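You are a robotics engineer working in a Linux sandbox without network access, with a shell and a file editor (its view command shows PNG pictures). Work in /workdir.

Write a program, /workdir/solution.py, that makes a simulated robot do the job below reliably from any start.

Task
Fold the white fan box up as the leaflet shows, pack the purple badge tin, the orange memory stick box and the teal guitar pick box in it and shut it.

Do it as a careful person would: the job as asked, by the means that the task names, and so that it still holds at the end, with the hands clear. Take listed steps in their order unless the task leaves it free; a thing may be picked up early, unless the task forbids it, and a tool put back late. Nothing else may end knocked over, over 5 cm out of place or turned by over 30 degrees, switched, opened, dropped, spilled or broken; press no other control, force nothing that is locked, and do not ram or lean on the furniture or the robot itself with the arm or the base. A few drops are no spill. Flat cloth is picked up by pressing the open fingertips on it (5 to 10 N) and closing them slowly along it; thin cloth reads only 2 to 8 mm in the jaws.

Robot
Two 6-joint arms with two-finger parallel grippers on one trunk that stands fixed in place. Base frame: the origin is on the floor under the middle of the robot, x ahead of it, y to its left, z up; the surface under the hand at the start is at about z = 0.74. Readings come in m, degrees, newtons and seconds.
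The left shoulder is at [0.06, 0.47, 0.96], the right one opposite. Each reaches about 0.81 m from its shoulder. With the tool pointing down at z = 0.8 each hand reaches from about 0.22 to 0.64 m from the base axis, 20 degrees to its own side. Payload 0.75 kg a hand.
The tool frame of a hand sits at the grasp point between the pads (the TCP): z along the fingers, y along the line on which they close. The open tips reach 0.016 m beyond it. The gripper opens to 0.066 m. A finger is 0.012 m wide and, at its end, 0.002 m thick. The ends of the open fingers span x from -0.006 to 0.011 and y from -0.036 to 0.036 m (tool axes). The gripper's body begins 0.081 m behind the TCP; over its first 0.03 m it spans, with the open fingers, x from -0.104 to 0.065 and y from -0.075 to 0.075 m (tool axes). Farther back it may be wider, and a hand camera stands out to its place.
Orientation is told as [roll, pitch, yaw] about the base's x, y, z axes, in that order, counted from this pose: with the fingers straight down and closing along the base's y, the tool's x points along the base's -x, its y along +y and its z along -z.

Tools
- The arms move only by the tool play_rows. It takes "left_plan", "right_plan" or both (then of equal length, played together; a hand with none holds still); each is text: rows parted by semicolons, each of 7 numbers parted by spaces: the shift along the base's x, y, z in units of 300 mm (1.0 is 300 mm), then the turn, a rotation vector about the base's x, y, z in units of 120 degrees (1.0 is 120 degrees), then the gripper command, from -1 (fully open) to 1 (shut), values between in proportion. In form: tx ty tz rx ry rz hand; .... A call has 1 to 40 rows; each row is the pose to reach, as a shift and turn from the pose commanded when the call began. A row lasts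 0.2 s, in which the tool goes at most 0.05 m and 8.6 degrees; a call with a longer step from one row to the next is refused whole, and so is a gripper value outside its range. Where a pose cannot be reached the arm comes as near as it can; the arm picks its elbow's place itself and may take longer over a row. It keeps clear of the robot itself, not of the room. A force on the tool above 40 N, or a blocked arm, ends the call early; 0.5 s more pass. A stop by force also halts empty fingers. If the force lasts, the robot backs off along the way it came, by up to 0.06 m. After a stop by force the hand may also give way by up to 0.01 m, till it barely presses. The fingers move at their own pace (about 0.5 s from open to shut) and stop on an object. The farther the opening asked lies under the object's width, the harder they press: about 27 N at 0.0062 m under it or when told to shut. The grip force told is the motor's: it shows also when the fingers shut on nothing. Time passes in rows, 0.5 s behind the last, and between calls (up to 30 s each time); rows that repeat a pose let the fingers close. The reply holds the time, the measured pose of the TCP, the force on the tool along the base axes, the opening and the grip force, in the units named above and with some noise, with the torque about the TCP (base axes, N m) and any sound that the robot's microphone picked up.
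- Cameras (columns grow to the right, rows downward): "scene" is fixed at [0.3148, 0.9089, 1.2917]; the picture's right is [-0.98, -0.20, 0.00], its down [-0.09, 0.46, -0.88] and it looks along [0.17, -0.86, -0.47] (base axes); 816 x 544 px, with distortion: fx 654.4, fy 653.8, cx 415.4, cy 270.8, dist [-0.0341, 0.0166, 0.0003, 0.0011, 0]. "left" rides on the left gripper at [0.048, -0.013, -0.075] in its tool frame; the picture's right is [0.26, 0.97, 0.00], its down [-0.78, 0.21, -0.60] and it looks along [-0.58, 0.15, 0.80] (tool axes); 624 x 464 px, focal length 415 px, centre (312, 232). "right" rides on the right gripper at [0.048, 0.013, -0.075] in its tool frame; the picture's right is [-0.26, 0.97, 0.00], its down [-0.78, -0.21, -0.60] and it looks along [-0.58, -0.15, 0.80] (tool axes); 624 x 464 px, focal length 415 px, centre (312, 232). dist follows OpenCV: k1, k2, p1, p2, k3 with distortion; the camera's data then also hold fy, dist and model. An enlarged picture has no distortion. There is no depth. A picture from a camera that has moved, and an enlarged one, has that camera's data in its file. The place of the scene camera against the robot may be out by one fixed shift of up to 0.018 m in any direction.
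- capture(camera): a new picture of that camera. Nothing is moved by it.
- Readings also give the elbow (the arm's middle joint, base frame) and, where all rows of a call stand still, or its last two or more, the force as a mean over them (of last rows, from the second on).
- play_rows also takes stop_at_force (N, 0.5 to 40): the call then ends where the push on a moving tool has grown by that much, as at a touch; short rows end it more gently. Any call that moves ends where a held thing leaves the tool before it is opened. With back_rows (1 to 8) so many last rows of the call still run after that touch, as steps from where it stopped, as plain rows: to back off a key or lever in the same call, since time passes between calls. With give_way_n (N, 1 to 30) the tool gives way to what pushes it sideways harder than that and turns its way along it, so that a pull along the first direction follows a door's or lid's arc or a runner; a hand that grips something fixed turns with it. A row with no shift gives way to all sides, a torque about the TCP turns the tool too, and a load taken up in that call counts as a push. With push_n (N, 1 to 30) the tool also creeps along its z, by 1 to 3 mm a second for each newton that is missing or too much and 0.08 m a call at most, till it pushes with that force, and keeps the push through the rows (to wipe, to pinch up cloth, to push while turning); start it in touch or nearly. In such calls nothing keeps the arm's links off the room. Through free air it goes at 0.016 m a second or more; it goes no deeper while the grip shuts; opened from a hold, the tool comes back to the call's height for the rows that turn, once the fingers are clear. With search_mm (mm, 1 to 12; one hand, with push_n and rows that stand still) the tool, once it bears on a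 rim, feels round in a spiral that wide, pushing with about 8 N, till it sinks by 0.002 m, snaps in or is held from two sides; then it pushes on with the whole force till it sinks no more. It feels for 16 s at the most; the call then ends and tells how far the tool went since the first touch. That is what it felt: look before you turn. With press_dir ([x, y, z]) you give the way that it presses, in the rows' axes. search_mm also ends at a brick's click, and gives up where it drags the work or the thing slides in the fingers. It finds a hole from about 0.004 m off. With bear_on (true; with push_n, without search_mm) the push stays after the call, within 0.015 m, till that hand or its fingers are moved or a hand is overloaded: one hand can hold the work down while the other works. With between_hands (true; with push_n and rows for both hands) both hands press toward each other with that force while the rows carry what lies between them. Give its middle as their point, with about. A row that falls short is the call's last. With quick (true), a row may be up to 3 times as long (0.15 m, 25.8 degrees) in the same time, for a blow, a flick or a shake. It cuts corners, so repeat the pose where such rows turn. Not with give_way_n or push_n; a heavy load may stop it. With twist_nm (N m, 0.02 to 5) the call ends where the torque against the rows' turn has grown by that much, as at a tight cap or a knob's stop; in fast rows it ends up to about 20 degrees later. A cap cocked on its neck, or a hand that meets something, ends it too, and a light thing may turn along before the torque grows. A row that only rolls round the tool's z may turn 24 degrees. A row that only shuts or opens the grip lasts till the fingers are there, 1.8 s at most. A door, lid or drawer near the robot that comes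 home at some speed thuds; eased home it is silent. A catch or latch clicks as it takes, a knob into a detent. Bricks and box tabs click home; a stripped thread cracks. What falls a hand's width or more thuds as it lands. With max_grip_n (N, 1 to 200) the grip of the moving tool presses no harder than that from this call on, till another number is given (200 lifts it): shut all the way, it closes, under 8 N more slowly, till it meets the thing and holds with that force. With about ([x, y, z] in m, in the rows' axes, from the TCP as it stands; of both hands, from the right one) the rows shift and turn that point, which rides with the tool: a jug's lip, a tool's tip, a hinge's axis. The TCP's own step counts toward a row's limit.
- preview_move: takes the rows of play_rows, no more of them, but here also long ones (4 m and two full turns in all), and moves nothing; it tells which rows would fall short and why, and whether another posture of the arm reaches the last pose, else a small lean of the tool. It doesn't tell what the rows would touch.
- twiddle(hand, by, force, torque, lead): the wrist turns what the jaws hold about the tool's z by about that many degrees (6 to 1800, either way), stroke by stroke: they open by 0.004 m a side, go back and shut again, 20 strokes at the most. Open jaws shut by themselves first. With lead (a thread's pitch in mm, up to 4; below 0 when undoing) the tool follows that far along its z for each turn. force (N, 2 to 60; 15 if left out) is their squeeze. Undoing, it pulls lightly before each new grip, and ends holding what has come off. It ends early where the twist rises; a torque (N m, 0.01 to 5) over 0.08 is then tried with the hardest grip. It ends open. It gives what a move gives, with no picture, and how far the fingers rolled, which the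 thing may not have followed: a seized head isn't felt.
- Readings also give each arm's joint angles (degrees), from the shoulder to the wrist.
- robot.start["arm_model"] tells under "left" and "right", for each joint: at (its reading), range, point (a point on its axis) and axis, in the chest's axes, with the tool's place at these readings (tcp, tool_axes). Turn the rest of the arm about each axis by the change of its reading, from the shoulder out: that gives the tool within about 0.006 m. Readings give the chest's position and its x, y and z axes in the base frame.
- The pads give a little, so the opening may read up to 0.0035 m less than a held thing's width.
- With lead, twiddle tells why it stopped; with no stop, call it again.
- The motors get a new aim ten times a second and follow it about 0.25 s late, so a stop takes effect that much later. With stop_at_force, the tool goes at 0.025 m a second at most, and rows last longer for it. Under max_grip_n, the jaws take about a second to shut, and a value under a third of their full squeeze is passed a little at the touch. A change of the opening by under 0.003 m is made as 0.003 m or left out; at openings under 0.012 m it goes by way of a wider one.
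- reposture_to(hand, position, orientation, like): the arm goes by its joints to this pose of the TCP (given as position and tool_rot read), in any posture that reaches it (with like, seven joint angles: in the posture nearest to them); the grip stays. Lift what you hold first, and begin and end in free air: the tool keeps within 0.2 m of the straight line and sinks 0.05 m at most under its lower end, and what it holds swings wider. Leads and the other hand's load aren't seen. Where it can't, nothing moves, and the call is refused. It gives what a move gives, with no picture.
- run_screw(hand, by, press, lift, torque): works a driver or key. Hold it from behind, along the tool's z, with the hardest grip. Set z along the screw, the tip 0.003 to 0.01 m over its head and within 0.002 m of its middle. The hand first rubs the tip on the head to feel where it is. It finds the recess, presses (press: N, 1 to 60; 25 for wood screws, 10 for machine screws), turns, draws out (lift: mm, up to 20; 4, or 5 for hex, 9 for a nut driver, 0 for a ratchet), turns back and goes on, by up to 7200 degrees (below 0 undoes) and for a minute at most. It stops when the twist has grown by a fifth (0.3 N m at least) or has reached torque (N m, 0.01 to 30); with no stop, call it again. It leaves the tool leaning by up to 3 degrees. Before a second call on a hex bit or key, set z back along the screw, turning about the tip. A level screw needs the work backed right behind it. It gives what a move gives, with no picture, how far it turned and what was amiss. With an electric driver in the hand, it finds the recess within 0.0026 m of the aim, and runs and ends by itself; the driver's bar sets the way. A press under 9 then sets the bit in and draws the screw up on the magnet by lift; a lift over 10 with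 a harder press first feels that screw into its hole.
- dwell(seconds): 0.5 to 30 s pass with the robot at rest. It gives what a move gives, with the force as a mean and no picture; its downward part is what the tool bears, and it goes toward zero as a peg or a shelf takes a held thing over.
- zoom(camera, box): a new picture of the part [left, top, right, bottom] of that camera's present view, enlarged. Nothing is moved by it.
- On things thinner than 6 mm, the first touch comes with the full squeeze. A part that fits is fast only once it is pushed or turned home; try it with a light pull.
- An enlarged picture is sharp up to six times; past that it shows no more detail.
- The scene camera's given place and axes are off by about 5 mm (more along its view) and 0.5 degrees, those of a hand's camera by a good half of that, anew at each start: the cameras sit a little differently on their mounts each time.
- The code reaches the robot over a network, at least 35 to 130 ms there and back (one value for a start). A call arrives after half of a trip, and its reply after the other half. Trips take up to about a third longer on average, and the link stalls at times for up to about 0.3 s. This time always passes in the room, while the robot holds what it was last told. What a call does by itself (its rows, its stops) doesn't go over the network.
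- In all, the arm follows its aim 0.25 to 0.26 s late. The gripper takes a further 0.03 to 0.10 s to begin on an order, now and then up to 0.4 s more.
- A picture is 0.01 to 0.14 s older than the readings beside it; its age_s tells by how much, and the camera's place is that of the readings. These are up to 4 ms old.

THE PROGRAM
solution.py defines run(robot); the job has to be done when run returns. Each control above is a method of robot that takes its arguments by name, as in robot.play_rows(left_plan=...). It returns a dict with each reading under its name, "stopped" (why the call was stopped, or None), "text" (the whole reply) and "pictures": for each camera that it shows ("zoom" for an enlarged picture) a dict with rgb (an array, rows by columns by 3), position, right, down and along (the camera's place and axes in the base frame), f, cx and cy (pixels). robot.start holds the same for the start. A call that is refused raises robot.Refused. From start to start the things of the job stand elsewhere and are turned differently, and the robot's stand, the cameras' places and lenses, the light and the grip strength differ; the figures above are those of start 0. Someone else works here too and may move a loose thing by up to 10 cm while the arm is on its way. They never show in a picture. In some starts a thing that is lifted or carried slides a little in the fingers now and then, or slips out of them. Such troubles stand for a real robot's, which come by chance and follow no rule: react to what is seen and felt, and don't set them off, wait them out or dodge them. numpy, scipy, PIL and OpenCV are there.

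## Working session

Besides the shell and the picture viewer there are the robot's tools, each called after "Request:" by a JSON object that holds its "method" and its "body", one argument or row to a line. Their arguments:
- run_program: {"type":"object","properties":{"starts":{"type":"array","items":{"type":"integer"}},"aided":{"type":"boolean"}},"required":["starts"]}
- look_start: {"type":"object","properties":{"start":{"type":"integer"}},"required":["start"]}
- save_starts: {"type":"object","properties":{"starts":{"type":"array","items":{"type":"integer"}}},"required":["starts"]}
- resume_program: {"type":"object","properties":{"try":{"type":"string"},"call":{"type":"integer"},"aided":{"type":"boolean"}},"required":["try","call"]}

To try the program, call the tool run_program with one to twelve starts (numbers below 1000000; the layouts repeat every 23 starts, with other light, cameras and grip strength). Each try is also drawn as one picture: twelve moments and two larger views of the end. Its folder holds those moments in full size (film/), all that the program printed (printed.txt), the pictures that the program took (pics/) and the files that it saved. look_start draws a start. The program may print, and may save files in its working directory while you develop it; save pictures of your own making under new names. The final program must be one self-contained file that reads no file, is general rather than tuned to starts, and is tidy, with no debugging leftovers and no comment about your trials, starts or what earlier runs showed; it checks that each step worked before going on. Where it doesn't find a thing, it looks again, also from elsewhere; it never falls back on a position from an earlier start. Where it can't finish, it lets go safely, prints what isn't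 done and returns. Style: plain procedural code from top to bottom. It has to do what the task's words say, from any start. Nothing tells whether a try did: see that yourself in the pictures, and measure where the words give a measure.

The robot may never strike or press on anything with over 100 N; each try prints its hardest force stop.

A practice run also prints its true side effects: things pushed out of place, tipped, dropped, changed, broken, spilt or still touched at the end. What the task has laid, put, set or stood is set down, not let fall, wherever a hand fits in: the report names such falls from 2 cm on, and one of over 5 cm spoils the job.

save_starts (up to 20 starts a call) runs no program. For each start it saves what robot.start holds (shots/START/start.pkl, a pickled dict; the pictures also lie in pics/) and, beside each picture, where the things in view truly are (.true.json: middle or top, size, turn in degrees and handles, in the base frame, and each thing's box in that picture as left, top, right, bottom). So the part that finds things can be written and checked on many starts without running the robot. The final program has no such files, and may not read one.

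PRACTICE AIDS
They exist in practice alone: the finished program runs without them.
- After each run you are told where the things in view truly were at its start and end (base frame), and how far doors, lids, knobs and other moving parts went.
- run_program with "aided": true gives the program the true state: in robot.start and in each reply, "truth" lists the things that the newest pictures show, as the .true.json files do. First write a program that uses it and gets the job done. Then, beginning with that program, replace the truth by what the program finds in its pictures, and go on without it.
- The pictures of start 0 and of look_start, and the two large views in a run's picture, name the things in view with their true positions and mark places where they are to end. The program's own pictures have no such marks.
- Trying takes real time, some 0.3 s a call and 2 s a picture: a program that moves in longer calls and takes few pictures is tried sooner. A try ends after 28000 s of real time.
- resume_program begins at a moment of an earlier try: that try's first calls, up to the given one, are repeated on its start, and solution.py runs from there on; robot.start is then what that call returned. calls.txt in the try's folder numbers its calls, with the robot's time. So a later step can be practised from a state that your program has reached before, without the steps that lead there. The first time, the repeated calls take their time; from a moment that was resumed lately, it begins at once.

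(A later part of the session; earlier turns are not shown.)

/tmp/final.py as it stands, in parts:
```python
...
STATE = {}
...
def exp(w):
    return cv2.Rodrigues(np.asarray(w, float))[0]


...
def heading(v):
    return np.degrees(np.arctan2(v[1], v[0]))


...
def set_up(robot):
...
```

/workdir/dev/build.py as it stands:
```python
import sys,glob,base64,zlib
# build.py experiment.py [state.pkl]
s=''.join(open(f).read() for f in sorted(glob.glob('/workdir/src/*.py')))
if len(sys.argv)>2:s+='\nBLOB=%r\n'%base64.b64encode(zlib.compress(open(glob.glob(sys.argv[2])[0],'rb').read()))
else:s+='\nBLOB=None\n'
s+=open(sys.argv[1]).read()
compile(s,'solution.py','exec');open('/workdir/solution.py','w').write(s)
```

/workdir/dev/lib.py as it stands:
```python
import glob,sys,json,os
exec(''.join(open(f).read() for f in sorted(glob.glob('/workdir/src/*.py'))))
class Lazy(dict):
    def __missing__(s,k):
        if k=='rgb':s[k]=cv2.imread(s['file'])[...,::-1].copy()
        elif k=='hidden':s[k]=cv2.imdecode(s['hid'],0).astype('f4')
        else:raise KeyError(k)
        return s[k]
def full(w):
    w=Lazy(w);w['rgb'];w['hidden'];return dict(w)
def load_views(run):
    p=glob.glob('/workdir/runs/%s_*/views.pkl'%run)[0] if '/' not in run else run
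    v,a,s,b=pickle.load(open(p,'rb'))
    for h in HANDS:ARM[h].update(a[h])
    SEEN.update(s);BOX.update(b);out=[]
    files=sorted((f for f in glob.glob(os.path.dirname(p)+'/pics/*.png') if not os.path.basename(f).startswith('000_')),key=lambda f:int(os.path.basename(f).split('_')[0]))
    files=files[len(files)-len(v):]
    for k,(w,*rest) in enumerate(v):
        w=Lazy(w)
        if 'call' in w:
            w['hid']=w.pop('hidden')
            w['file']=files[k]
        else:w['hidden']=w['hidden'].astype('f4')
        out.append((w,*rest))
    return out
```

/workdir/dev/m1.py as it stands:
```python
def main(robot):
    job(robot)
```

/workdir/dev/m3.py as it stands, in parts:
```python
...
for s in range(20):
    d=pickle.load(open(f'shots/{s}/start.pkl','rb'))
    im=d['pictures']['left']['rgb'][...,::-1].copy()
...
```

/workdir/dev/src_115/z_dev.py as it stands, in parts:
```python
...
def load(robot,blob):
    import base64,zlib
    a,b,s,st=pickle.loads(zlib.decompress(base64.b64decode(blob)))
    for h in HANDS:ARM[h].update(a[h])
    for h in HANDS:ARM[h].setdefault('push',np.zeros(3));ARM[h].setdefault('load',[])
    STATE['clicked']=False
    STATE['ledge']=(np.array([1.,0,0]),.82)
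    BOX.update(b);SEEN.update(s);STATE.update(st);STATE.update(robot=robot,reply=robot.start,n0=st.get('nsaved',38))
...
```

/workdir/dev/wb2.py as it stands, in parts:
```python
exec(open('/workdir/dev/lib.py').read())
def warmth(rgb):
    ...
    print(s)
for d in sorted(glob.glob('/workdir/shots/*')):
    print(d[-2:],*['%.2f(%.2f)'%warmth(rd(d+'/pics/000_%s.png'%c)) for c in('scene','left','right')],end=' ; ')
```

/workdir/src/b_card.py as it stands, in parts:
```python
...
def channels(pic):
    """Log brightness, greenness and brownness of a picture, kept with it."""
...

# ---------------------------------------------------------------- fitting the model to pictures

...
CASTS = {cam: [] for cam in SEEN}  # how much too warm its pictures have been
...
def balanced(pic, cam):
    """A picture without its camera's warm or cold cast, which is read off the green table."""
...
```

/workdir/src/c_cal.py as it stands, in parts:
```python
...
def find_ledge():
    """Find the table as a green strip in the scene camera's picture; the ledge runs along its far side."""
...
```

```bash
cd /workdir; cat > dev/t.py <<'E'
exec(open('/workdir/dev/lib.py').read())
import io,contextlib
rows=[]
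for d in sorted(glob.glob('/workdir/shots/*'),key=lambda d:int(d.split('/')[-1])):
    st=pickle.load(open(d+'/start.pkl','rb'));n=int(d.split('/')[-1])
    for c in CASTS:
        CASTS[c].clear();p=balanced(st['pictures'][c],c);l,g,b=channels(p)
        t=(g>.06)&(g<.3)&(l>4.2)&(abs(b-.08)<.1)
        if t.mean()>.03:
            t&=l>np.median(l[t]);rows.append((n,'slr'.index(c[0]),CASTS[c][0] if CASTS[c] else np.nan,np.median(g[t]),np.exp(np.median(l[t]))-25))
    class R:start=st
    for c in CASTS:CASTS[c].clear()
    set_up(R)
    with contextlib.redirect_stdout(io.StringIO()):find_ledge()
    print(n%23,'%.0f/%.2f'%(heading(STATE['ledge'][0]),STATE['ledge'][1]),end='; ')
r=np.array(rows);print();print(len(r))
for k,nm in((2,'cast'),(3,'green'),(4,'light')):
    o=np.argsort(r[:,k]);o=o[np.isfinite(r[o,k])];print(nm,np.nanpercentile(r[:,k],[5,50,95]),*['%d%s:%.2f'%(r[i,0],'slr'[int(r[i,1])],r[i,k]) for i in np.r_[o[:4],o[-4:]]])
E
python3 dev/t.py
```

```text
0 0/0.86; 1 2/0.88; 2 0/0.85; 3 0/0.86; 4 0/0.86; 5 0/0.81; 6 0/0.91; 7 0/0.90; 8 0/0.82; 9 0/0.86; 10 0/0.81; 11 0/0.82; 12 0/0.80; 13 0/0.86; 14 46/0.79; 15 0/0.87; 16 0/0.80; 17 0/0.85; 18 0/0.86; 19 -2/0.79; 17 0/0.86; 18 0/0.88; 19 0/0.81; 20 0/0.80; 21 44/0.81; 22 0/0.79; 0 0/0.85; 1 0/0.83; 2 0/0.85; 3 0/0.85; 4 0/0.86; 5 0/0.80; 6 0/0.91; 7 0/0.91; 8 0/0.81; 9 0/0.87; 10 0/0.80; 11 0/0.81; 12 0/0.80; 13 0/0.81; 14 46/0.78; 15 0/0.84; 16 0/0.81; 17 0/0.84; 18 0/0.86; 19 0/0.79; 20 0/0.80; 21 46/0.81; 22 0/0.80; 0 0/0.86; 1 0/0.85; 2 0/0.85; 3 0/0.83; 4 0/0.87; 5 0/0.80; 6 0/0.90; 7 0/0.90; 8 0/0.79; 9 0/0.86; 10 0/0.82; 
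179
cast [-0.12 -0.02  0.09] 19s:-0.24 525l:-0.22 525s:-0.18 532l:-0.15 516s:0.11 527l:0.12 528l:0.12 15s:0.17
green [0.1  0.13 0.16] 520s:0.08 522s:0.09 539s:0.10 15s:0.10 532l:0.16 528r:0.17 13r:0.17 530r:0.18
light [105.35 130.63 163.84] 518s:84.92 9r:85.76 504l:88.39 532r:93.63 529s:176.75 515s:176.84 521s:182.87 524s:187.27
```

```bash
cd /workdir; python3 dev/build.py dev/m1.py
```

```text
(no output)
```

Request:
{"method": "run_program", "body": {
  "starts": [520,530,532,525,504,524,518,528,521]
}}

```text
start 520: the program ran to its end; ended at 1287 s after 699 calls; force stops 2, the hardest at 48 N; side effects: none; picture: runs/119_start520/film.png
truly, at the start (base frame, m): white fan box middle [0.319, 0.133, 0.741], turned -73.0 degrees; purple badge tin middle [0.589, -0.166, 0.758], turned 64.0 degrees; white fan box inside top [0.32, 0.134, 0.743], turned -73.0 degrees; orange memory stick box middle [0.539, -0.102, 0.757], turned 45.0 degrees; teal guitar pick box middle [0.468, -0.066, 0.757], turned 61.0 degrees; white fan box back wall middle [0.407, 0.16, 0.741], turned to -0.0 degrees (shut 90.0, open 0.0); white fan box front wall middle [0.231, 0.107, 0.741], turned to -0.0 degrees (shut 90.0, open 0.0); white fan box right side middle [0.35, 0.029, 0.741], turned to 0.0 degrees (shut 90.0, open 0.0); white fan box left side middle [0.287, 0.238, 0.741], turned to 0.0 degrees (shut 90.0, open 0.0); white fan box wall top middle [0.206, 0.099, 0.741], turned to -0.0 degrees (shut 90.0, open 0.0); white fan box right back ear middle [0.438, 0.055, 0.741], turned to 0.0 degrees (shut 90.0, open 0.0); white fan box right front ear middle [0.26, 0.002, 0.741], turned to -0.0 degrees (shut 90.0, open 0.0); white fan box left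 back ear middle [0.375, 0.264, 0.741], turned to 0.0 degrees (shut 90.0, open 0.0); white fan box inner wall middle [0.182, 0.092, 0.741], turned to -0.0 degrees (shut 90.0, open 0.0); white fan box left front ear middle [0.197, 0.21, 0.741], turned to -0.0 degrees (shut 90.0, open 0.0); white fan box lid middle [0.49, 0.185, 0.741], turned to -0.0 degrees (shut 90.0, open 0.0)
truly, at the end (base frame, m): white fan box middle [0.347, 0.148, 0.741], turned -24.0 degrees; white fan box inside top [0.348, 0.149, 0.743], turned -24.0 degrees; orange memory stick box middle [0.361, 0.185, 0.751], turned 154.0 degrees; white fan box left back ear middle [0.318, 0.233, 0.764], turned to 89.4 degrees (shut 90.0, open 0.0); white fan box left lid wing middle [0.275, 0.185, 0.77], turned to 92.9 degrees (shut 90.0, open 0.0); white fan box back wall middle [0.376, 0.212, 0.764], turned to 87.3 degrees (shut 90.0, open 0.0); white fan box left side middle [0.268, 0.183, 0.764], turned to 89.0 degrees (shut 90.0, open 0.0); white fan box lid middle [0.35, 0.154, 0.787], turned to 92.1 degrees (shut 90.0, open 0.0); white fan box wall top middle [0.32, 0.087, 0.787], turned to 83.3 degrees (shut 90.0, open 0.0); white fan box lid flap middle [0.323, 0.095, 0.77], turned to 87.4 degrees (shut 90.0, open 0.0); white fan box right lid wing middle [0.422, 0.118, 0.77], turned to 94.7 degrees (shut 90.0, open 0.0); white fan box inner wall middle [0.322, 0.091, 0.765], turned to 95.7 degrees (shut 90.0, open 0.0); white fan box front wall middle [0.319, 0.084, 0.764], turned to 89.4 degrees (shut 90.0, open 0.0); white fan box right side middle [0.426, 0.112, 0.764], turned to 89.0 degrees (shut 90.0, open 0.0); white fan box right front ear middle [0.373, 0.063, 0.764], turned to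 89.6 degrees (shut 90.0, open 0.0)
truly, parts that move: white fan box back wall turns from 90 (shut) to 0 (open) degrees: -0 at the start, -2.1 to 90.6 on the way, 87.3 at the end; white fan box front wall turns from 90 (shut) to 0 (open) degrees: -0 at the start, -0.1 to 91.1 on the way, 89.4 at the end; white fan box right side turns from 90 (shut) to 0 (open) degrees: 0 at the start, 0 to 149.9 on the way, 89 at the end; white fan box left side turns from 90 (shut) to 0 (open) degrees: 0 at the start, 0 to 150.1 on the way, 89 at the end; white fan box wall top turns from 90 (shut) to 0 (open) degrees: -0 at the start, -0 to 85.6 on the way, 83.3 at the end; white fan box right back ear turns from 90 (shut) to 0 (open) degrees: 0 at the start, -30.6 to 156.1 on the way, 89.3 at the end; white fan box right front ear turns from 90 (shut) to 0 (open) degrees: -0 at the start, -30.3 to 161.5 on the way, 89.6 at the end; white fan box left back ear turns from 90 (shut) to 0 (open) degrees: 0 at the start, -31.5 to 153.3 on the way, 89.4 at the end
The box is folded, packed and shut.

start 530: the program ran to its end; ended at 1260 s after 736 calls; force stops 5, the hardest at 46 N; side effects: none; picture: runs/119_start530/film.png
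truly, at the start (base frame, m): white fan box middle [0.438, 0.235, 0.741], turned -79.0 degrees; purple badge tin middle [0.374, -0.086, 0.758], turned -118.0 degrees; white fan box inside top [0.439, 0.235, 0.743], turned -79.0 degrees; orange memory stick box middle [0.422, -0.151, 0.757], turned -137.0 degrees; teal guitar pick box middle [0.491, -0.189, 0.757], turned -121.0 degrees; white fan box front wall middle [0.347, 0.218, 0.741], turned to -0.0 degrees (shut 90.0, open 0.0); white fan box wall top middle [0.322, 0.213, 0.741], turned to -0.0 degrees (shut 90.0, open 0.0); brown goods board middle [0.428, -0.143, 0.744], turned -130.0 degrees; white fan box right front ear middle [0.365, 0.11, 0.741], turned to -0.0 degrees (shut 90.0, open 0.0); white fan box inner wall middle [0.297, 0.208, 0.741], turned to 0.0 degrees (shut 90.0, open 0.0); white fan box right side middle [0.458, 0.128, 0.741], turned to 0.0 degrees (shut 90.0, open 0.0); white fan box left front ear middle [0.325, 0.325, 0.741], turned to -0.0 degrees (shut 90.0, open 0.0); white fan box left side middle [0.417, 0.342, 0.741], turned to 0.0 degrees (shut 90.0, open 0.0); white fan box back wall middle [0.528, 0.252, 0.741], turned to -0.0 degrees (shut 90.0, open 0.0); white fan box right back ear middle [0.548, 0.145, 0.741], turned to 0.0 degrees (shut 90.0, open 0.0); white fan box left back ear middle [0.507, 0.359, 0.741], turned to 0.0 degrees (shut 90.0, open 0.0)
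truly, at the end (base frame, m): white fan box middle [0.385, 0.181, 0.741], turned -18.0 degrees; white fan box inside top [0.386, 0.182, 0.743], turned -18.0 degrees; white fan box left back ear middle [0.347, 0.263, 0.764], turned to 89.4 degrees (shut 90.0, open 0.0); white fan box left lid wing middle [0.31, 0.21, 0.77], turned to 94.7 degrees (shut 90.0, open 0.0); white fan box left side middle [0.303, 0.208, 0.764], turned to 89.1 degrees (shut 90.0, open 0.0); white fan box lid middle [0.387, 0.188, 0.787], turned to 92.7 degrees (shut 90.0, open 0.0); white fan box back wall middle [0.407, 0.248, 0.764], turned to 87.2 degrees (shut 90.0, open 0.0); white fan box wall top middle [0.365, 0.118, 0.787], turned to 82.9 degrees (shut 90.0, open 0.0); white fan box lid flap middle [0.367, 0.126, 0.769], turned to 86.8 degrees (shut 90.0, open 0.0); white fan box inner wall middle [0.366, 0.122, 0.765], turned to 96.2 degrees (shut 90.0, open 0.0); white fan box front wall middle [0.364, 0.115, 0.764], turned to 89.4 degrees (shut 90.0, open 0.0); white fan box right lid wing middle [0.464, 0.159, 0.77], turned to 90.8 degrees (shut 90.0, open 0.0); white fan box right side middle [0.468, 0.154, 0.764], turned to 89.1 degrees (shut 90.0, open 0.0)
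truly, parts that move: white fan box front wall turns from 90 (shut) to 0 (open) degrees: -0 at the start, -0.1 to 91 on the way, 89.4 at the end; white fan box wall top turns from 90 (shut) to 0 (open) degrees: -0 at the start, -0 to 84.9 on the way, 82.9 at the end; white fan box right front ear turns from 90 (shut) to 0 (open) degrees: -0 at the start, -30.7 to 156.9 on the way, 89.6 at the end; white fan box inner wall turns from 90 (shut) to 0 (open) degrees: 0 at the start, 0 to 121.3 on the way, 96.2 at the end; white fan box right side turns from 90 (shut) to 0 (open) degrees: 0 at the start, 0 to 150.1 on the way, 89.1 at the end; white fan box left front ear turns from 90 (shut) to 0 (open) degrees: -0 at the start, -32.9 to 157.9 on the way, 89.6 at the end; white fan box left side turns from 90 (shut) to 0 (open) degrees: 0 at the start, 0 to 150.7 on the way, 89.1 at the end; white fan box back wall turns from 90 (shut) to 0 (open) degrees: -0 at the start, -0.9 to 90.6 on the way, 87.2 at the end
The box is folded, packed and shut.

start 532: the program ran to its end; ended at 1284 s after 713 calls; force stops 4, the hardest at 44 N; side effects: none; picture: runs/119_start532/film.png
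truly, at the start (base frame, m): white fan box middle [0.421, 0.29, 0.741], turned -91.0 degrees; purple badge tin middle [0.438, -0.018, 0.758], turned -167.0 degrees; white fan box inside top [0.422, 0.29, 0.743], turned -91.0 degrees; orange memory stick box middle [0.42, -0.096, 0.757], turned 174.0 degrees; teal guitar pick box middle [0.437, -0.174, 0.757], turned -170.0 degrees; brown goods board middle [0.43, -0.096, 0.744], turned -179.0 degrees; white fan box right side middle [0.419, 0.18, 0.741], turned to 0.0 degrees (shut 90.0, open 0.0); white fan box right front ear middle [0.324, 0.182, 0.741], turned to -0.0 degrees (shut 90.0, open 0.0); white fan box front wall middle [0.329, 0.291, 0.741], turned to -0.0 degrees (shut 90.0, open 0.0); white fan box wall top middle [0.303, 0.292, 0.741], turned to -0.0 degrees (shut 90.0, open 0.0); white fan box right back ear middle [0.51, 0.179, 0.741], turned to 0.0 degrees (shut 90.0, open 0.0); white fan box inner wall middle [0.277, 0.292, 0.741], turned to 0.0 degrees (shut 90.0, open 0.0); white fan box back wall middle [0.512, 0.288, 0.741], turned to -0.0 degrees (shut 90.0, open 0.0); white fan box left side middle [0.423, 0.399, 0.741], turned to 0.0 degrees (shut 90.0, open 0.0); white fan box left front ear middle [0.328, 0.4, 0.741], turned to -0.0 degrees (shut 90.0, open 0.0); white fan box right lid wing middle [0.6, 0.187, 0.741], turned to 0.0 degrees (shut 90.0, open 0.0)
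truly, at the end (base frame, m): white fan box middle [0.386, 0.184, 0.741], turned -19.0 degrees; white fan box left back ear middle [0.349, 0.266, 0.764], turned to 89.3 degrees (shut 90.0, open 0.0); white fan box left lid wing middle [0.31, 0.214, 0.77], turned to 90.5 degrees (shut 90.0, open 0.0); white fan box left side middle [0.304, 0.212, 0.764], turned to 89.2 degrees (shut 90.0, open 0.0); white fan box lid middle [0.389, 0.191, 0.787], turned to 92.3 degrees (shut 90.0, open 0.0); white fan box back wall middle [0.409, 0.251, 0.764], turned to 87.1 degrees (shut 90.0, open 0.0); white fan box right back ear middle [0.466, 0.227, 0.764], turned to 89.4 degrees (shut 90.0, open 0.0); white fan box wall top middle [0.365, 0.122, 0.787], turned to 81.2 degrees (shut 90.0, open 0.0); white fan box left front ear middle [0.31, 0.14, 0.764], turned to 89.6 degrees (shut 90.0, open 0.0); white fan box lid flap middle [0.368, 0.129, 0.77], turned to 87.2 degrees (shut 90.0, open 0.0); white fan box inner wall middle [0.367, 0.125, 0.765], turned to 97.8 degrees (shut 90.0, open 0.0); white fan box front wall middle [0.364, 0.118, 0.764], turned to 89.4 degrees (shut 90.0, open 0.0); white fan box right lid wing middle [0.466, 0.162, 0.77], turned to 90.0 degrees (shut 90.0, open 0.0); white fan box right side middle [0.469, 0.157, 0.764], turned to 89.0 degrees (shut 90.0, open 0.0)
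truly, parts that move: white fan box right side turns from 90 (shut) to 0 (open) degrees: 0 at the start, 0 to 149.9 on the way, 89 at the end; white fan box right front ear turns from 90 (shut) to 0 (open) degrees: -0 at the start, -30.1 to 156.9 on the way, 89.6 at the end; white fan box front wall turns from 90 (shut) to 0 (open) degrees: -0 at the start, -0.1 to 91.1 on the way, 89.4 at the end; white fan box wall top turns from 90 (shut) to 0 (open) degrees: -0 at the start, -0 to 83.6 on the way, 81.2 at the end; white fan box right back ear turns from 90 (shut) to 0 (open) degrees: 0 at the start, -30.4 to 156.8 on the way, 89.4 at the end; white fan box inner wall turns from 90 (shut) to 0 (open) degrees: 0 at the start, 0 to 119.2 on the way, 97.8 at the end; white fan box back wall turns from 90 (shut) to 0 (open) degrees: -0 at the start, -0.5 to 90.6 on the way, 87.1 at the end; white fan box left side turns from 90 (shut) to 0 (open) degrees: 0 at the start, 0 to 150.3 on the way, 89.2 at the end
The box is folded, packed and shut.

start 525: the program ran to its end; ended at 1299 s after 718 calls; force stops 1, the hardest at 40 N; side effects: none; picture: runs/119_start525/film.png
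truly, at the start (base frame, m): white fan box middle [0.355, 0.093, 0.741], turned -80.0 degrees; purple badge tin middle [0.318, -0.175, 0.758], turned -101.0 degrees; white fan box inside top [0.357, 0.094, 0.743], turned -80.0 degrees; orange memory stick box middle [0.382, -0.223, 0.757], turned -120.0 degrees; teal guitar pick box middle [0.46, -0.239, 0.757], turned -104.0 degrees; brown goods board middle [0.386, -0.214, 0.744], turned -113.0 degrees; yellow kids t-shirt middle [0.633, -0.386, 0.772], its own corners (two of the hem, then the upper outer ends) [[0.554, -0.39, 0.741], [0.626, -0.382, 0.741], [0.682, -0.484, 0.741], [0.578, -0.309, 0.741]], the middle of its top edge [0.717, -0.408, 0.745], 20% lying open; white fan box front wall middle [0.265, 0.078, 0.741], turned to -0.0 degrees (shut 90.0, open 0.0); white fan box wall top middle [0.239, 0.074, 0.741], turned to -0.0 degrees (shut 90.0, open 0.0); white fan box right front ear middle [0.28, -0.03, 0.741], turned to -0.0 degrees (shut 90.0, open 0.0); white fan box inner wall middle [0.214, 0.069, 0.741], turned to -0.0 degrees (shut 90.0, open 0.0); white fan box right side middle [0.373, -0.014, 0.741], turned to 0.0 degrees (shut 90.0, open 0.0); white fan box left front ear middle [0.244, 0.185, 0.741], turned to -0.0 degrees (shut 90.0, open 0.0); white fan box left side middle [0.337, 0.201, 0.741], turned to 0.0 degrees (shut 90.0, open 0.0); white fan box back wall middle [0.446, 0.109, 0.741], turned to -0.0 degrees (shut 90.0, open 0.0); white fan box right back ear middle [0.463, 0.001, 0.741], turned to 0.0 degrees (shut 90.0, open 0.0)
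truly, at the end (base frame, m): white fan box middle [0.394, 0.183, 0.741], turned -19.0 degrees; white fan box inside top [0.394, 0.184, 0.743], turned -19.0 degrees; white fan box left back ear middle [0.357, 0.265, 0.764], turned to 89.3 degrees (shut 90.0, open 0.0); white fan box left lid wing middle [0.319, 0.213, 0.77], turned to 92.9 degrees (shut 90.0, open 0.0); white fan box left side middle [0.312, 0.211, 0.764], turned to 89.3 degrees (shut 90.0, open 0.0); white fan box lid middle [0.396, 0.19, 0.787], turned to 92.7 degrees (shut 90.0, open 0.0); white fan box back wall middle [0.417, 0.249, 0.764], turned to 87.2 degrees (shut 90.0, open 0.0); white fan box right back ear middle [0.473, 0.225, 0.764], turned to 89.3 degrees (shut 90.0, open 0.0); white fan box wall top middle [0.372, 0.12, 0.787], turned to 84.6 degrees (shut 90.0, open 0.0); white fan box lid flap middle [0.375, 0.128, 0.769], turned to 86.8 degrees (shut 90.0, open 0.0); white fan box inner wall middle [0.374, 0.124, 0.765], turned to 94.5 degrees (shut 90.0, open 0.0); white fan box front wall middle [0.371, 0.117, 0.764], turned to 89.4 degrees (shut 90.0, open 0.0); white fan box right lid wing middle [0.472, 0.161, 0.77], turned to 93.5 degrees (shut 90.0, open 0.0); white fan box right side middle [0.476, 0.155, 0.764], turned to 89.1 degrees (shut 90.0, open 0.0); brown goods board middle [0.386, -0.214, 0.744], turned -113.0 degrees
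truly, parts that move: white fan box front wall turns from 90 (shut) to 0 (open) degrees: -0 at the start, -0.1 to 90.6 on the way, 89.4 at the end; white fan box wall top turns from 90 (shut) to 0 (open) degrees: -0 at the start, -0 to 87.9 on the way, 84.6 at the end; white fan box right front ear turns from 90 (shut) to 0 (open) degrees: -0 at the start, -30.2 to 158.7 on the way, 89.6 at the end; white fan box inner wall turns from 90 (shut) to 0 (open) degrees: -0 at the start, -0 to 110.8 on the way, 94.5 at the end; white fan box right side turns from 90 (shut) to 0 (open) degrees: 0 at the start, 0 to 149.9 on the way, 89.1 at the end; white fan box left front ear turns from 90 (shut) to 0 (open) degrees: -0 at the start, -30.6 to 156.5 on the way, 89.6 at the end; white fan box left side turns from 90 (shut) to 0 (open) degrees: 0 at the start, 0 to 149.9 on the way, 89.3 at the end; white fan box back wall turns from 90 (shut) to 0 (open) degrees: -0 at the start, -0.8 to 90.6 on the way, 87.2 at the end
The box is folded, packed and shut.

start 504: the program ran to its end; ended at 1465 s after 774 calls; force stops 5, the hardest at 54 N; side effects: none; picture: runs/119_start504/film.png
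truly, at the start (base frame, m): white fan box middle [0.343, 0.154, 0.741], turned -34.0 degrees; purple badge tin middle [0.622, -0.128, 0.758], turned 74.0 degrees; white fan box inside top [0.344, 0.155, 0.743], turned -34.0 degrees; orange memory stick box middle [0.562, -0.074, 0.757], turned 55.0 degrees; teal guitar pick box middle [0.486, -0.051, 0.757], turned 71.0 degrees; white fan box back wall middle [0.394, 0.23, 0.741], turned to -0.0 degrees (shut 90.0, open 0.0); white fan box right back ear middle [0.484, 0.17, 0.741], turned to 0.0 degrees (shut 90.0, open 0.0); white fan box right side middle [0.434, 0.094, 0.741], turned to 0.0 degrees (shut 90.0, open 0.0); white fan box lid middle [0.442, 0.303, 0.741], turned to -0.0 degrees (shut 90.0, open 0.0); white fan box right lid wing middle [0.526, 0.25, 0.741], turned to 0.0 degrees (shut 90.0, open 0.0); white fan box left back ear middle [0.303, 0.29, 0.741], turned to 0.0 degrees (shut 90.0, open 0.0); white fan box front wall middle [0.292, 0.078, 0.741], turned to -0.0 degrees (shut 90.0, open 0.0); white fan box left side middle [0.252, 0.214, 0.741], turned to 0.0 degrees (shut 90.0, open 0.0); white fan box right front ear middle [0.382, 0.015, 0.741], turned to -0.0 degrees (shut 90.0, open 0.0); white fan box wall top middle [0.278, 0.056, 0.741], turned to -0.0 degrees (shut 90.0, open 0.0); white fan box left lid wing middle [0.361, 0.36, 0.741], turned to 0.0 degrees (shut 90.0, open 0.0)
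truly, at the end (base frame, m): white fan box middle [0.376, 0.175, 0.741], turned -20.0 degrees; white fan box inside top [0.376, 0.176, 0.743], turned -20.0 degrees; white fan box left back ear middle [0.34, 0.258, 0.764], turned to 89.4 degrees (shut 90.0, open 0.0); white fan box left lid wing middle [0.301, 0.207, 0.767], turned to 94.1 degrees (shut 90.0, open 0.0); white fan box left side middle [0.294, 0.204, 0.764], turned to 89.7 degrees (shut 90.0, open 0.0); white fan box back wall middle [0.399, 0.241, 0.764], turned to 87.4 degrees (shut 90.0, open 0.0); white fan box lid middle [0.378, 0.181, 0.784], turned to 95.0 degrees (shut 90.0, open 0.0); white fan box wall top middle [0.353, 0.113, 0.787], turned to 82.8 degrees (shut 90.0, open 0.0); white fan box lid flap middle [0.356, 0.121, 0.763], turned to 84.6 degrees (shut 90.0, open 0.0); white fan box inner wall middle [0.354, 0.116, 0.765], turned to 96.2 degrees (shut 90.0, open 0.0); white fan box front wall middle [0.352, 0.11, 0.764], turned to 89.4 degrees (shut 90.0, open 0.0); white fan box right lid wing middle [0.453, 0.152, 0.767], turned to 93.7 degrees (shut 90.0, open 0.0); white fan box right side middle [0.457, 0.145, 0.764], turned to 89.7 degrees (shut 90.0, open 0.0)
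truly, parts that move: white fan box back wall turns from 90 (shut) to 0 (open) degrees: -0 at the start, -1 to 90.6 on the way, 87.4 at the end; white fan box right back ear turns from 90 (shut) to 0 (open) degrees: 0 at the start, -31.9 to 155.5 on the way, 89.4 at the end; white fan box right side turns from 90 (shut) to 0 (open) degrees: 0 at the start, 0 to 150.3 on the way, 89.7 at the end; white fan box lid turns from 90 (shut) to 0 (open) degrees: -0 at the start, -0.3 to 95.1 on the way, 95 at the end; white fan box right lid wing turns from 90 (shut) to 0 (open) degrees: 0 at the start, 0 to 168.2 on the way, 93.7 at the end; white fan box left back ear turns from 90 (shut) to 0 (open) degrees: 0 at the start, -33.5 to 153.8 on the way, 89.4 at the end; white fan box front wall turns from 90 (shut) to 0 (open) degrees: -0 at the start, -0.2 to 91.2 on the way, 89.4 at the end; white fan box left side turns from 90 (shut) to 0 (open) degrees: 0 at the start, 0 to 150.8 on the way, 89.7 at the end
The box is folded, packed and shut.

start 524: the program ran to its end; ended at 1322 s after 763 calls; force stops 2, the hardest at 43 N; side effects: none; picture: runs/119_start524/film.png
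truly, at the start (base frame, m): white fan box middle [0.434, 0.281, 0.741], turned -68.0 degrees; purple badge tin middle [0.449, -0.175, 0.758], turned 38.0 degrees; white fan box inside top [0.435, 0.282, 0.743], turned -68.0 degrees; orange memory stick box middle [0.433, -0.096, 0.757], turned 19.0 degrees; teal guitar pick box middle [0.385, -0.032, 0.757], turned 35.0 degrees; brown goods board middle [0.424, -0.1, 0.744], turned 26.0 degrees; white fan box front wall middle [0.348, 0.247, 0.741], turned to -0.0 degrees (shut 90.0, open 0.0); white fan box wall top middle [0.324, 0.238, 0.741], turned to -0.0 degrees (shut 90.0, open 0.0); white fan box inner wall middle [0.301, 0.228, 0.741], turned to 0.0 degrees (shut 90.0, open 0.0); white fan box left front ear middle [0.306, 0.348, 0.741], turned to -0.0 degrees (shut 90.0, open 0.0); white fan box left side middle [0.394, 0.383, 0.741], turned to 0.0 degrees (shut 90.0, open 0.0); white fan box right front ear middle [0.386, 0.145, 0.741], turned to -0.0 degrees (shut 90.0, open 0.0); white fan box right side middle [0.474, 0.18, 0.741], turned to 0.0 degrees (shut 90.0, open 0.0); white fan box back wall middle [0.519, 0.315, 0.741], turned to -0.0 degrees (shut 90.0, open 0.0); white fan box left back ear middle [0.478, 0.416, 0.741], turned to 0.0 degrees (shut 90.0, open 0.0); white fan box right back ear middle [0.559, 0.213, 0.741], turned to 0.0 degrees (shut 90.0, open 0.0)
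truly, at the end (base frame, m): white fan box middle [0.385, 0.184, 0.741], turned -18.0 degrees; white fan box left back ear middle [0.346, 0.266, 0.764], turned to 89.4 degrees (shut 90.0, open 0.0); white fan box left lid wing middle [0.308, 0.213, 0.77], turned to 91.3 degrees (shut 90.0, open 0.0); white fan box left side middle [0.302, 0.21, 0.764], turned to 89.1 degrees (shut 90.0, open 0.0); white fan box lid middle [0.387, 0.191, 0.787], turned to 92.3 degrees (shut 90.0, open 0.0); white fan box back wall middle [0.406, 0.251, 0.764], turned to 87.2 degrees (shut 90.0, open 0.0); white fan box wall top middle [0.365, 0.121, 0.787], turned to 82.8 degrees (shut 90.0, open 0.0); white fan box lid flap middle [0.367, 0.129, 0.77], turned to 87.2 degrees (shut 90.0, open 0.0); white fan box inner wall middle [0.366, 0.125, 0.765], turned to 96.2 degrees (shut 90.0, open 0.0); white fan box front wall middle [0.364, 0.118, 0.764], turned to 89.4 degrees (shut 90.0, open 0.0); white fan box right lid wing middle [0.463, 0.164, 0.77], turned to 93.4 degrees (shut 90.0, open 0.0); white fan box right side middle [0.467, 0.158, 0.764], turned to 89.1 degrees (shut 90.0, open 0.0)
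truly, parts that move: white fan box front wall turns from 90 (shut) to 0 (open) degrees: -0 at the start, -0.1 to 91.1 on the way, 89.4 at the end; white fan box wall top turns from 90 (shut) to 0 (open) degrees: -0 at the start, -0 to 85.5 on the way, 82.8 at the end; white fan box inner wall turns from 90 (shut) to 0 (open) degrees: 0 at the start, 0 to 119.8 on the way, 96.2 at the end; white fan box left front ear turns from 90 (shut) to 0 (open) degrees: -0 at the start, -28.7 to 156.6 on the way, 89.6 at the end; white fan box left side turns from 90 (shut) to 0 (open) degrees: 0 at the start, 0 to 149.6 on the way, 89.1 at the end; white fan box right front ear turns from 90 (shut) to 0 (open) degrees: -0 at the start, -29.3 to 158.5 on the way, 89.6 at the end; white fan box right side turns from 90 (shut) to 0 (open) degrees: 0 at the start, 0 to 149.7 on the way, 89.1 at the end; white fan box back wall turns from 90 (shut) to 0 (open) degrees: -0 at the start, -0.8 to 90.6 on the way, 87.2 at the end
The box is folded, packed and shut.

start 518: the program ran to its end; ended at 1269 s after 711 calls; force stops 0; side effects: none; picture: runs/119_start518/film.png
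truly, at the start (base frame, m): white fan box middle [0.391, 0.304, 0.741], turned -29.0 degrees; purple badge tin middle [0.296, -0.05, 0.758], turned -87.0 degrees; white fan box inside top [0.392, 0.305, 0.743], turned -29.0 degrees; orange memory stick box middle [0.37, -0.082, 0.757], turned -106.0 degrees; teal guitar pick box middle [0.449, -0.08, 0.757], turned -90.0 degrees; white fan box back wall middle [0.435, 0.384, 0.741], turned to -0.0 degrees (shut 90.0, open 0.0); white fan box left side middle [0.295, 0.356, 0.741], turned to 0.0 degrees (shut 90.0, open 0.0); white fan box right side middle [0.487, 0.251, 0.741], turned to 0.0 degrees (shut 90.0, open 0.0); white fan box left back ear middle [0.339, 0.436, 0.741], turned to 0.0 degrees (shut 90.0, open 0.0); white fan box right back ear middle [0.53, 0.332, 0.741], turned to 0.0 degrees (shut 90.0, open 0.0); white fan box front wall middle [0.347, 0.223, 0.741], turned to -0.0 degrees (shut 90.0, open 0.0); brown goods board middle [0.371, -0.072, 0.744], turned -99.0 degrees; white fan box lid middle [0.476, 0.46, 0.741], turned to 0.0 degrees (shut 90.0, open 0.0); white fan box wall top middle [0.334, 0.2, 0.741], turned to -0.0 degrees (shut 90.0, open 0.0); white fan box left front ear middle [0.25, 0.273, 0.741], turned to -0.0 degrees (shut 90.0, open 0.0); white fan box right front ear middle [0.441, 0.169, 0.741], turned to -0.0 degrees (shut 90.0, open 0.0)
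truly, at the end (base frame, m): white fan box middle [0.376, 0.182, 0.741], turned -19.0 degrees; white fan box left back ear middle [0.34, 0.265, 0.764], turned to 89.3 degrees (shut 90.0, open 0.0); white fan box left lid wing middle [0.299, 0.213, 0.77], turned to 87.9 degrees (shut 90.0, open 0.0); white fan box left side middle [0.294, 0.211, 0.764], turned to 89.0 degrees (shut 90.0, open 0.0); white fan box lid middle [0.378, 0.189, 0.787], turned to 92.1 degrees (shut 90.0, open 0.0); white fan box back wall middle [0.399, 0.249, 0.764], turned to 87.1 degrees (shut 90.0, open 0.0); white fan box right back ear middle [0.456, 0.225, 0.764], turned to 89.3 degrees (shut 90.0, open 0.0); white fan box wall top middle [0.355, 0.12, 0.787], turned to 82.9 degrees (shut 90.0, open 0.0); white fan box left front ear middle [0.299, 0.139, 0.764], turned to 89.6 degrees (shut 90.0, open 0.0); white fan box lid flap middle [0.357, 0.128, 0.77], turned to 87.3 degrees (shut 90.0, open 0.0); white fan box inner wall middle [0.356, 0.124, 0.765], turned to 96.2 degrees (shut 90.0, open 0.0); white fan box right lid wing middle [0.454, 0.16, 0.77], turned to 93.2 degrees (shut 90.0, open 0.0); white fan box front wall middle [0.353, 0.117, 0.764], turned to 89.4 degrees (shut 90.0, open 0.0); white fan box right side middle [0.458, 0.154, 0.764], turned to 89.0 degrees (shut 90.0, open 0.0)
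truly, parts that move: white fan box back wall turns from 90 (shut) to 0 (open) degrees: -0 at the start, -0.7 to 90.6 on the way, 87.1 at the end; white fan box left side turns from 90 (shut) to 0 (open) degrees: 0 at the start, 0 to 150.6 on the way, 89 at the end; white fan box right side turns from 90 (shut) to 0 (open) degrees: 0 at the start, 0 to 150.1 on the way, 89 at the end; white fan box left back ear turns from 90 (shut) to 0 (open) degrees: 0 at the start, -32.7 to 154.4 on the way, 89.3 at the end; white fan box right back ear turns from 90 (shut) to 0 (open) degrees: 0 at the start, -31.1 to 155.9 on the way, 89.3 at the end; white fan box front wall turns from 90 (shut) to 0 (open) degrees: -0 at the start, -0.2 to 91.2 on the way, 89.4 at the end; white fan box lid turns from 90 (shut) to 0 (open) degrees: 0 at the start, -0.2 to 92.1 on the way, 92.1 at the end; white fan box wall top turns from 90 (shut) to 0 (open) degrees: -0 at the start, -0 to 85.6 on the way, 82.9 at the end
The box is folded, packed and shut.

start 528: the program ran to its end; ended at 1319 s after 747 calls; force stops 1, the hardest at 52 N; side effects: none; picture: runs/119_start528/film.png
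truly, at the start (base frame, m): white fan box middle [0.347, 0.109, 0.741], turned -84.0 degrees; purple badge tin middle [0.35, -0.123, 0.758], turned -177.0 degrees; white fan box inside top [0.348, 0.109, 0.743], turned -84.0 degrees; orange memory stick box middle [0.319, -0.197, 0.757], turned 164.0 degrees; teal guitar pick box middle [0.322, -0.277, 0.757], turned -180.0 degrees; white fan box right front ear middle [0.265, -0.01, 0.741], turned to -0.0 degrees (shut 90.0, open 0.0); white fan box front wall middle [0.255, 0.099, 0.741], turned to -0.0 degrees (shut 90.0, open 0.0); white fan box wall top middle [0.23, 0.096, 0.741], turned to -0.0 degrees (shut 90.0, open 0.0); white fan box right side middle [0.359, 0.001, 0.741], turned to 0.0 degrees (shut 90.0, open 0.0); white fan box inner wall middle [0.204, 0.093, 0.741], turned to -0.0 degrees (shut 90.0, open 0.0); brown goods board middle [0.329, -0.199, 0.744], turned 171.0 degrees; white fan box right back ear middle [0.449, 0.011, 0.741], turned to 0.0 degrees (shut 90.0, open 0.0); white fan box left front ear middle [0.241, 0.207, 0.741], turned to -0.0 degrees (shut 90.0, open 0.0); white fan box back wall middle [0.438, 0.12, 0.741], turned to -0.0 degrees (shut 90.0, open 0.0); white fan box left side middle [0.334, 0.218, 0.741], turned to 0.0 degrees (shut 90.0, open 0.0); white fan box left back ear middle [0.425, 0.228, 0.741], turned to 0.0 degrees (shut 90.0, open 0.0)
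truly, at the end (base frame, m): white fan box middle [0.381, 0.185, 0.741], turned -19.0 degrees; white fan box inside top [0.382, 0.186, 0.743], turned -19.0 degrees; white fan box left back ear middle [0.345, 0.267, 0.764], turned to 89.3 degrees (shut 90.0, open 0.0); white fan box left lid wing middle [0.305, 0.216, 0.77], turned to 89.2 degrees (shut 90.0, open 0.0); white fan box left side middle [0.299, 0.213, 0.764], turned to 89.1 degrees (shut 90.0, open 0.0); white fan box lid middle [0.384, 0.191, 0.787], turned to 92.8 degrees (shut 90.0, open 0.0); white fan box back wall middle [0.404, 0.251, 0.764], turned to 87.2 degrees (shut 90.0, open 0.0); white fan box wall top middle [0.359, 0.122, 0.787], turned to 82.2 degrees (shut 90.0, open 0.0); white fan box lid flap middle [0.362, 0.13, 0.768], turned to 86.2 degrees (shut 90.0, open 0.0); white fan box inner wall middle [0.361, 0.126, 0.765], turned to 97.3 degrees (shut 90.0, open 0.0); white fan box front wall middle [0.358, 0.119, 0.764], turned to 89.4 degrees (shut 90.0, open 0.0); white fan box right lid wing middle [0.46, 0.162, 0.77], turned to 91.2 degrees (shut 90.0, open 0.0); white fan box right side middle [0.463, 0.156, 0.764], turned to 89.1 degrees (shut 90.0, open 0.0)
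truly, parts that move: white fan box right front ear turns from 90 (shut) to 0 (open) degrees: -0 at the start, -30.3 to 156.8 on the way, 89.6 at the end; white fan box front wall turns from 90 (shut) to 0 (open) degrees: -0 at the start, -0.1 to 91.2 on the way, 89.4 at the end; white fan box wall top turns from 90 (shut) to 0 (open) degrees: -0 at the start, -0 to 84.5 on the way, 82.2 at the end; white fan box right side turns from 90 (shut) to 0 (open) degrees: 0 at the start, 0 to 149.9 on the way, 89.1 at the end; white fan box inner wall turns from 90 (shut) to 0 (open) degrees: -0 at the start, -0 to 120.7 on the way, 97.3 at the end; white fan box right back ear turns from 90 (shut) to 0 (open) degrees: 0 at the start, -30.5 to 155.8 on the way, 89.4 at the end; white fan box left front ear turns from 90 (shut) to 0 (open) degrees: -0 at the start, -28.9 to 154.8 on the way, 89.6 at the end; white fan box back wall turns from 90 (shut) to 0 (open) degrees: -0 at the start, -0.6 to 90.6 on the way, 87.2 at the end
The box is folded, packed and shut.

start 521: the program ran to its end; ended at 1393 s after 760 calls; force stops 1, the hardest at 47 N; side effects: none; picture: runs/119_start521/film.png
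truly, at the start (base frame, m): white fan box middle [0.526, 0.223, 0.741], turned -5.0 degrees; purple badge tin middle [0.422, -0.064, 0.758], turned -166.0 degrees; white fan box inside top [0.526, 0.225, 0.743], turned -5.0 degrees; orange memory stick box middle [0.405, -0.143, 0.757], turned 175.0 degrees; teal guitar pick box middle [0.423, -0.22, 0.757], turned -169.0 degrees; white fan box left side middle [0.417, 0.232, 0.741], turned to 0.0 degrees (shut 90.0, open 0.0); white fan box left front ear middle [0.409, 0.138, 0.741], turned to -0.0 degrees (shut 90.0, open 0.0); white fan box left back ear middle [0.424, 0.323, 0.741], turned to 0.0 degrees (shut 90.0, open 0.0); white fan box front wall middle [0.518, 0.132, 0.741], turned to -0.0 degrees (shut 90.0, open 0.0); white fan box wall top middle [0.516, 0.106, 0.741], turned to -0.0 degrees (shut 90.0, open 0.0); white fan box inner wall middle [0.514, 0.081, 0.741], turned to 0.0 degrees (shut 90.0, open 0.0); white fan box back wall middle [0.533, 0.315, 0.741], turned to -0.0 degrees (shut 90.0, open 0.0); white fan box left lid wing middle [0.442, 0.412, 0.741], turned to 0.0 degrees (shut 90.0, open 0.0); brown goods board middle [0.415, -0.142, 0.744], turned -178.0 degrees; white fan box right side middle [0.634, 0.214, 0.741], turned to 0.0 degrees (shut 90.0, open 0.0); white fan box lid middle [0.54, 0.401, 0.741], turned to 0.0 degrees (shut 90.0, open 0.0)
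truly, at the end (base frame, m): white fan box middle [0.395, 0.187, 0.741], turned -17.0 degrees; white fan box inside top [0.396, 0.188, 0.743], turned -17.0 degrees; white fan box left back ear middle [0.357, 0.268, 0.764], turned to 89.3 degrees (shut 90.0, open 0.0); white fan box left lid wing middle [0.318, 0.215, 0.77], turned to 89.1 degrees (shut 90.0, open 0.0); white fan box left side middle [0.313, 0.213, 0.764], turned to 89.1 degrees (shut 90.0, open 0.0); white fan box lid middle [0.398, 0.194, 0.786], turned to 92.9 degrees (shut 90.0, open 0.0); white fan box back wall middle [0.416, 0.254, 0.764], turned to 87.2 degrees (shut 90.0, open 0.0); white fan box right back ear middle [0.474, 0.231, 0.764], turned to 89.3 degrees (shut 90.0, open 0.0); white fan box wall top middle [0.376, 0.124, 0.787], turned to 83.6 degrees (shut 90.0, open 0.0); white fan box lid flap middle [0.378, 0.132, 0.768], turned to 86.6 degrees (shut 90.0, open 0.0); white fan box inner wall middle [0.377, 0.127, 0.765], turned to 95.4 degrees (shut 90.0, open 0.0); white fan box front wall middle [0.375, 0.121, 0.764], turned to 89.4 degrees (shut 90.0, open 0.0); white fan box right lid wing middle [0.474, 0.167, 0.77], turned to 92.8 degrees (shut 90.0, open 0.0); white fan box right side middle [0.478, 0.161, 0.764], turned to 89.1 degrees (shut 90.0, open 0.0)
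truly, parts that move: white fan box left side turns from 90 (shut) to 0 (open) degrees: 0 at the start, 0 to 148.8 on the way, 89.1 at the end; white fan box left front ear turns from 90 (shut) to 0 (open) degrees: -0 at the start, -26.8 to 155 on the way, 89.6 at the end; white fan box left back ear turns from 90 (shut) to 0 (open) degrees: 0 at the start, -27.1 to 154.2 on the way, 89.3 at the end; white fan box front wall turns from 90 (shut) to 0 (open) degrees: -0 at the start, -0.1 to 91.3 on the way, 89.4 at the end; white fan box wall top turns from 90 (shut) to 0 (open) degrees: -0 at the start, -0 to 85.8 on the way, 83.6 at the end; white fan box inner wall turns from 90 (shut) to 0 (open) degrees: 0 at the start, 0 to 114.5 on the way, 95.4 at the end; white fan box back wall turns from 90 (shut) to 0 (open) degrees: -0 at the start, -0.8 to 90.6 on the way, 87.2 at the end; white fan box left lid wing turns from 90 (shut) to 0 (open) degrees: 0 at the start, 0 to 165.4 on the way, 89.1 at the end
The box is folded, packed and shut.
```

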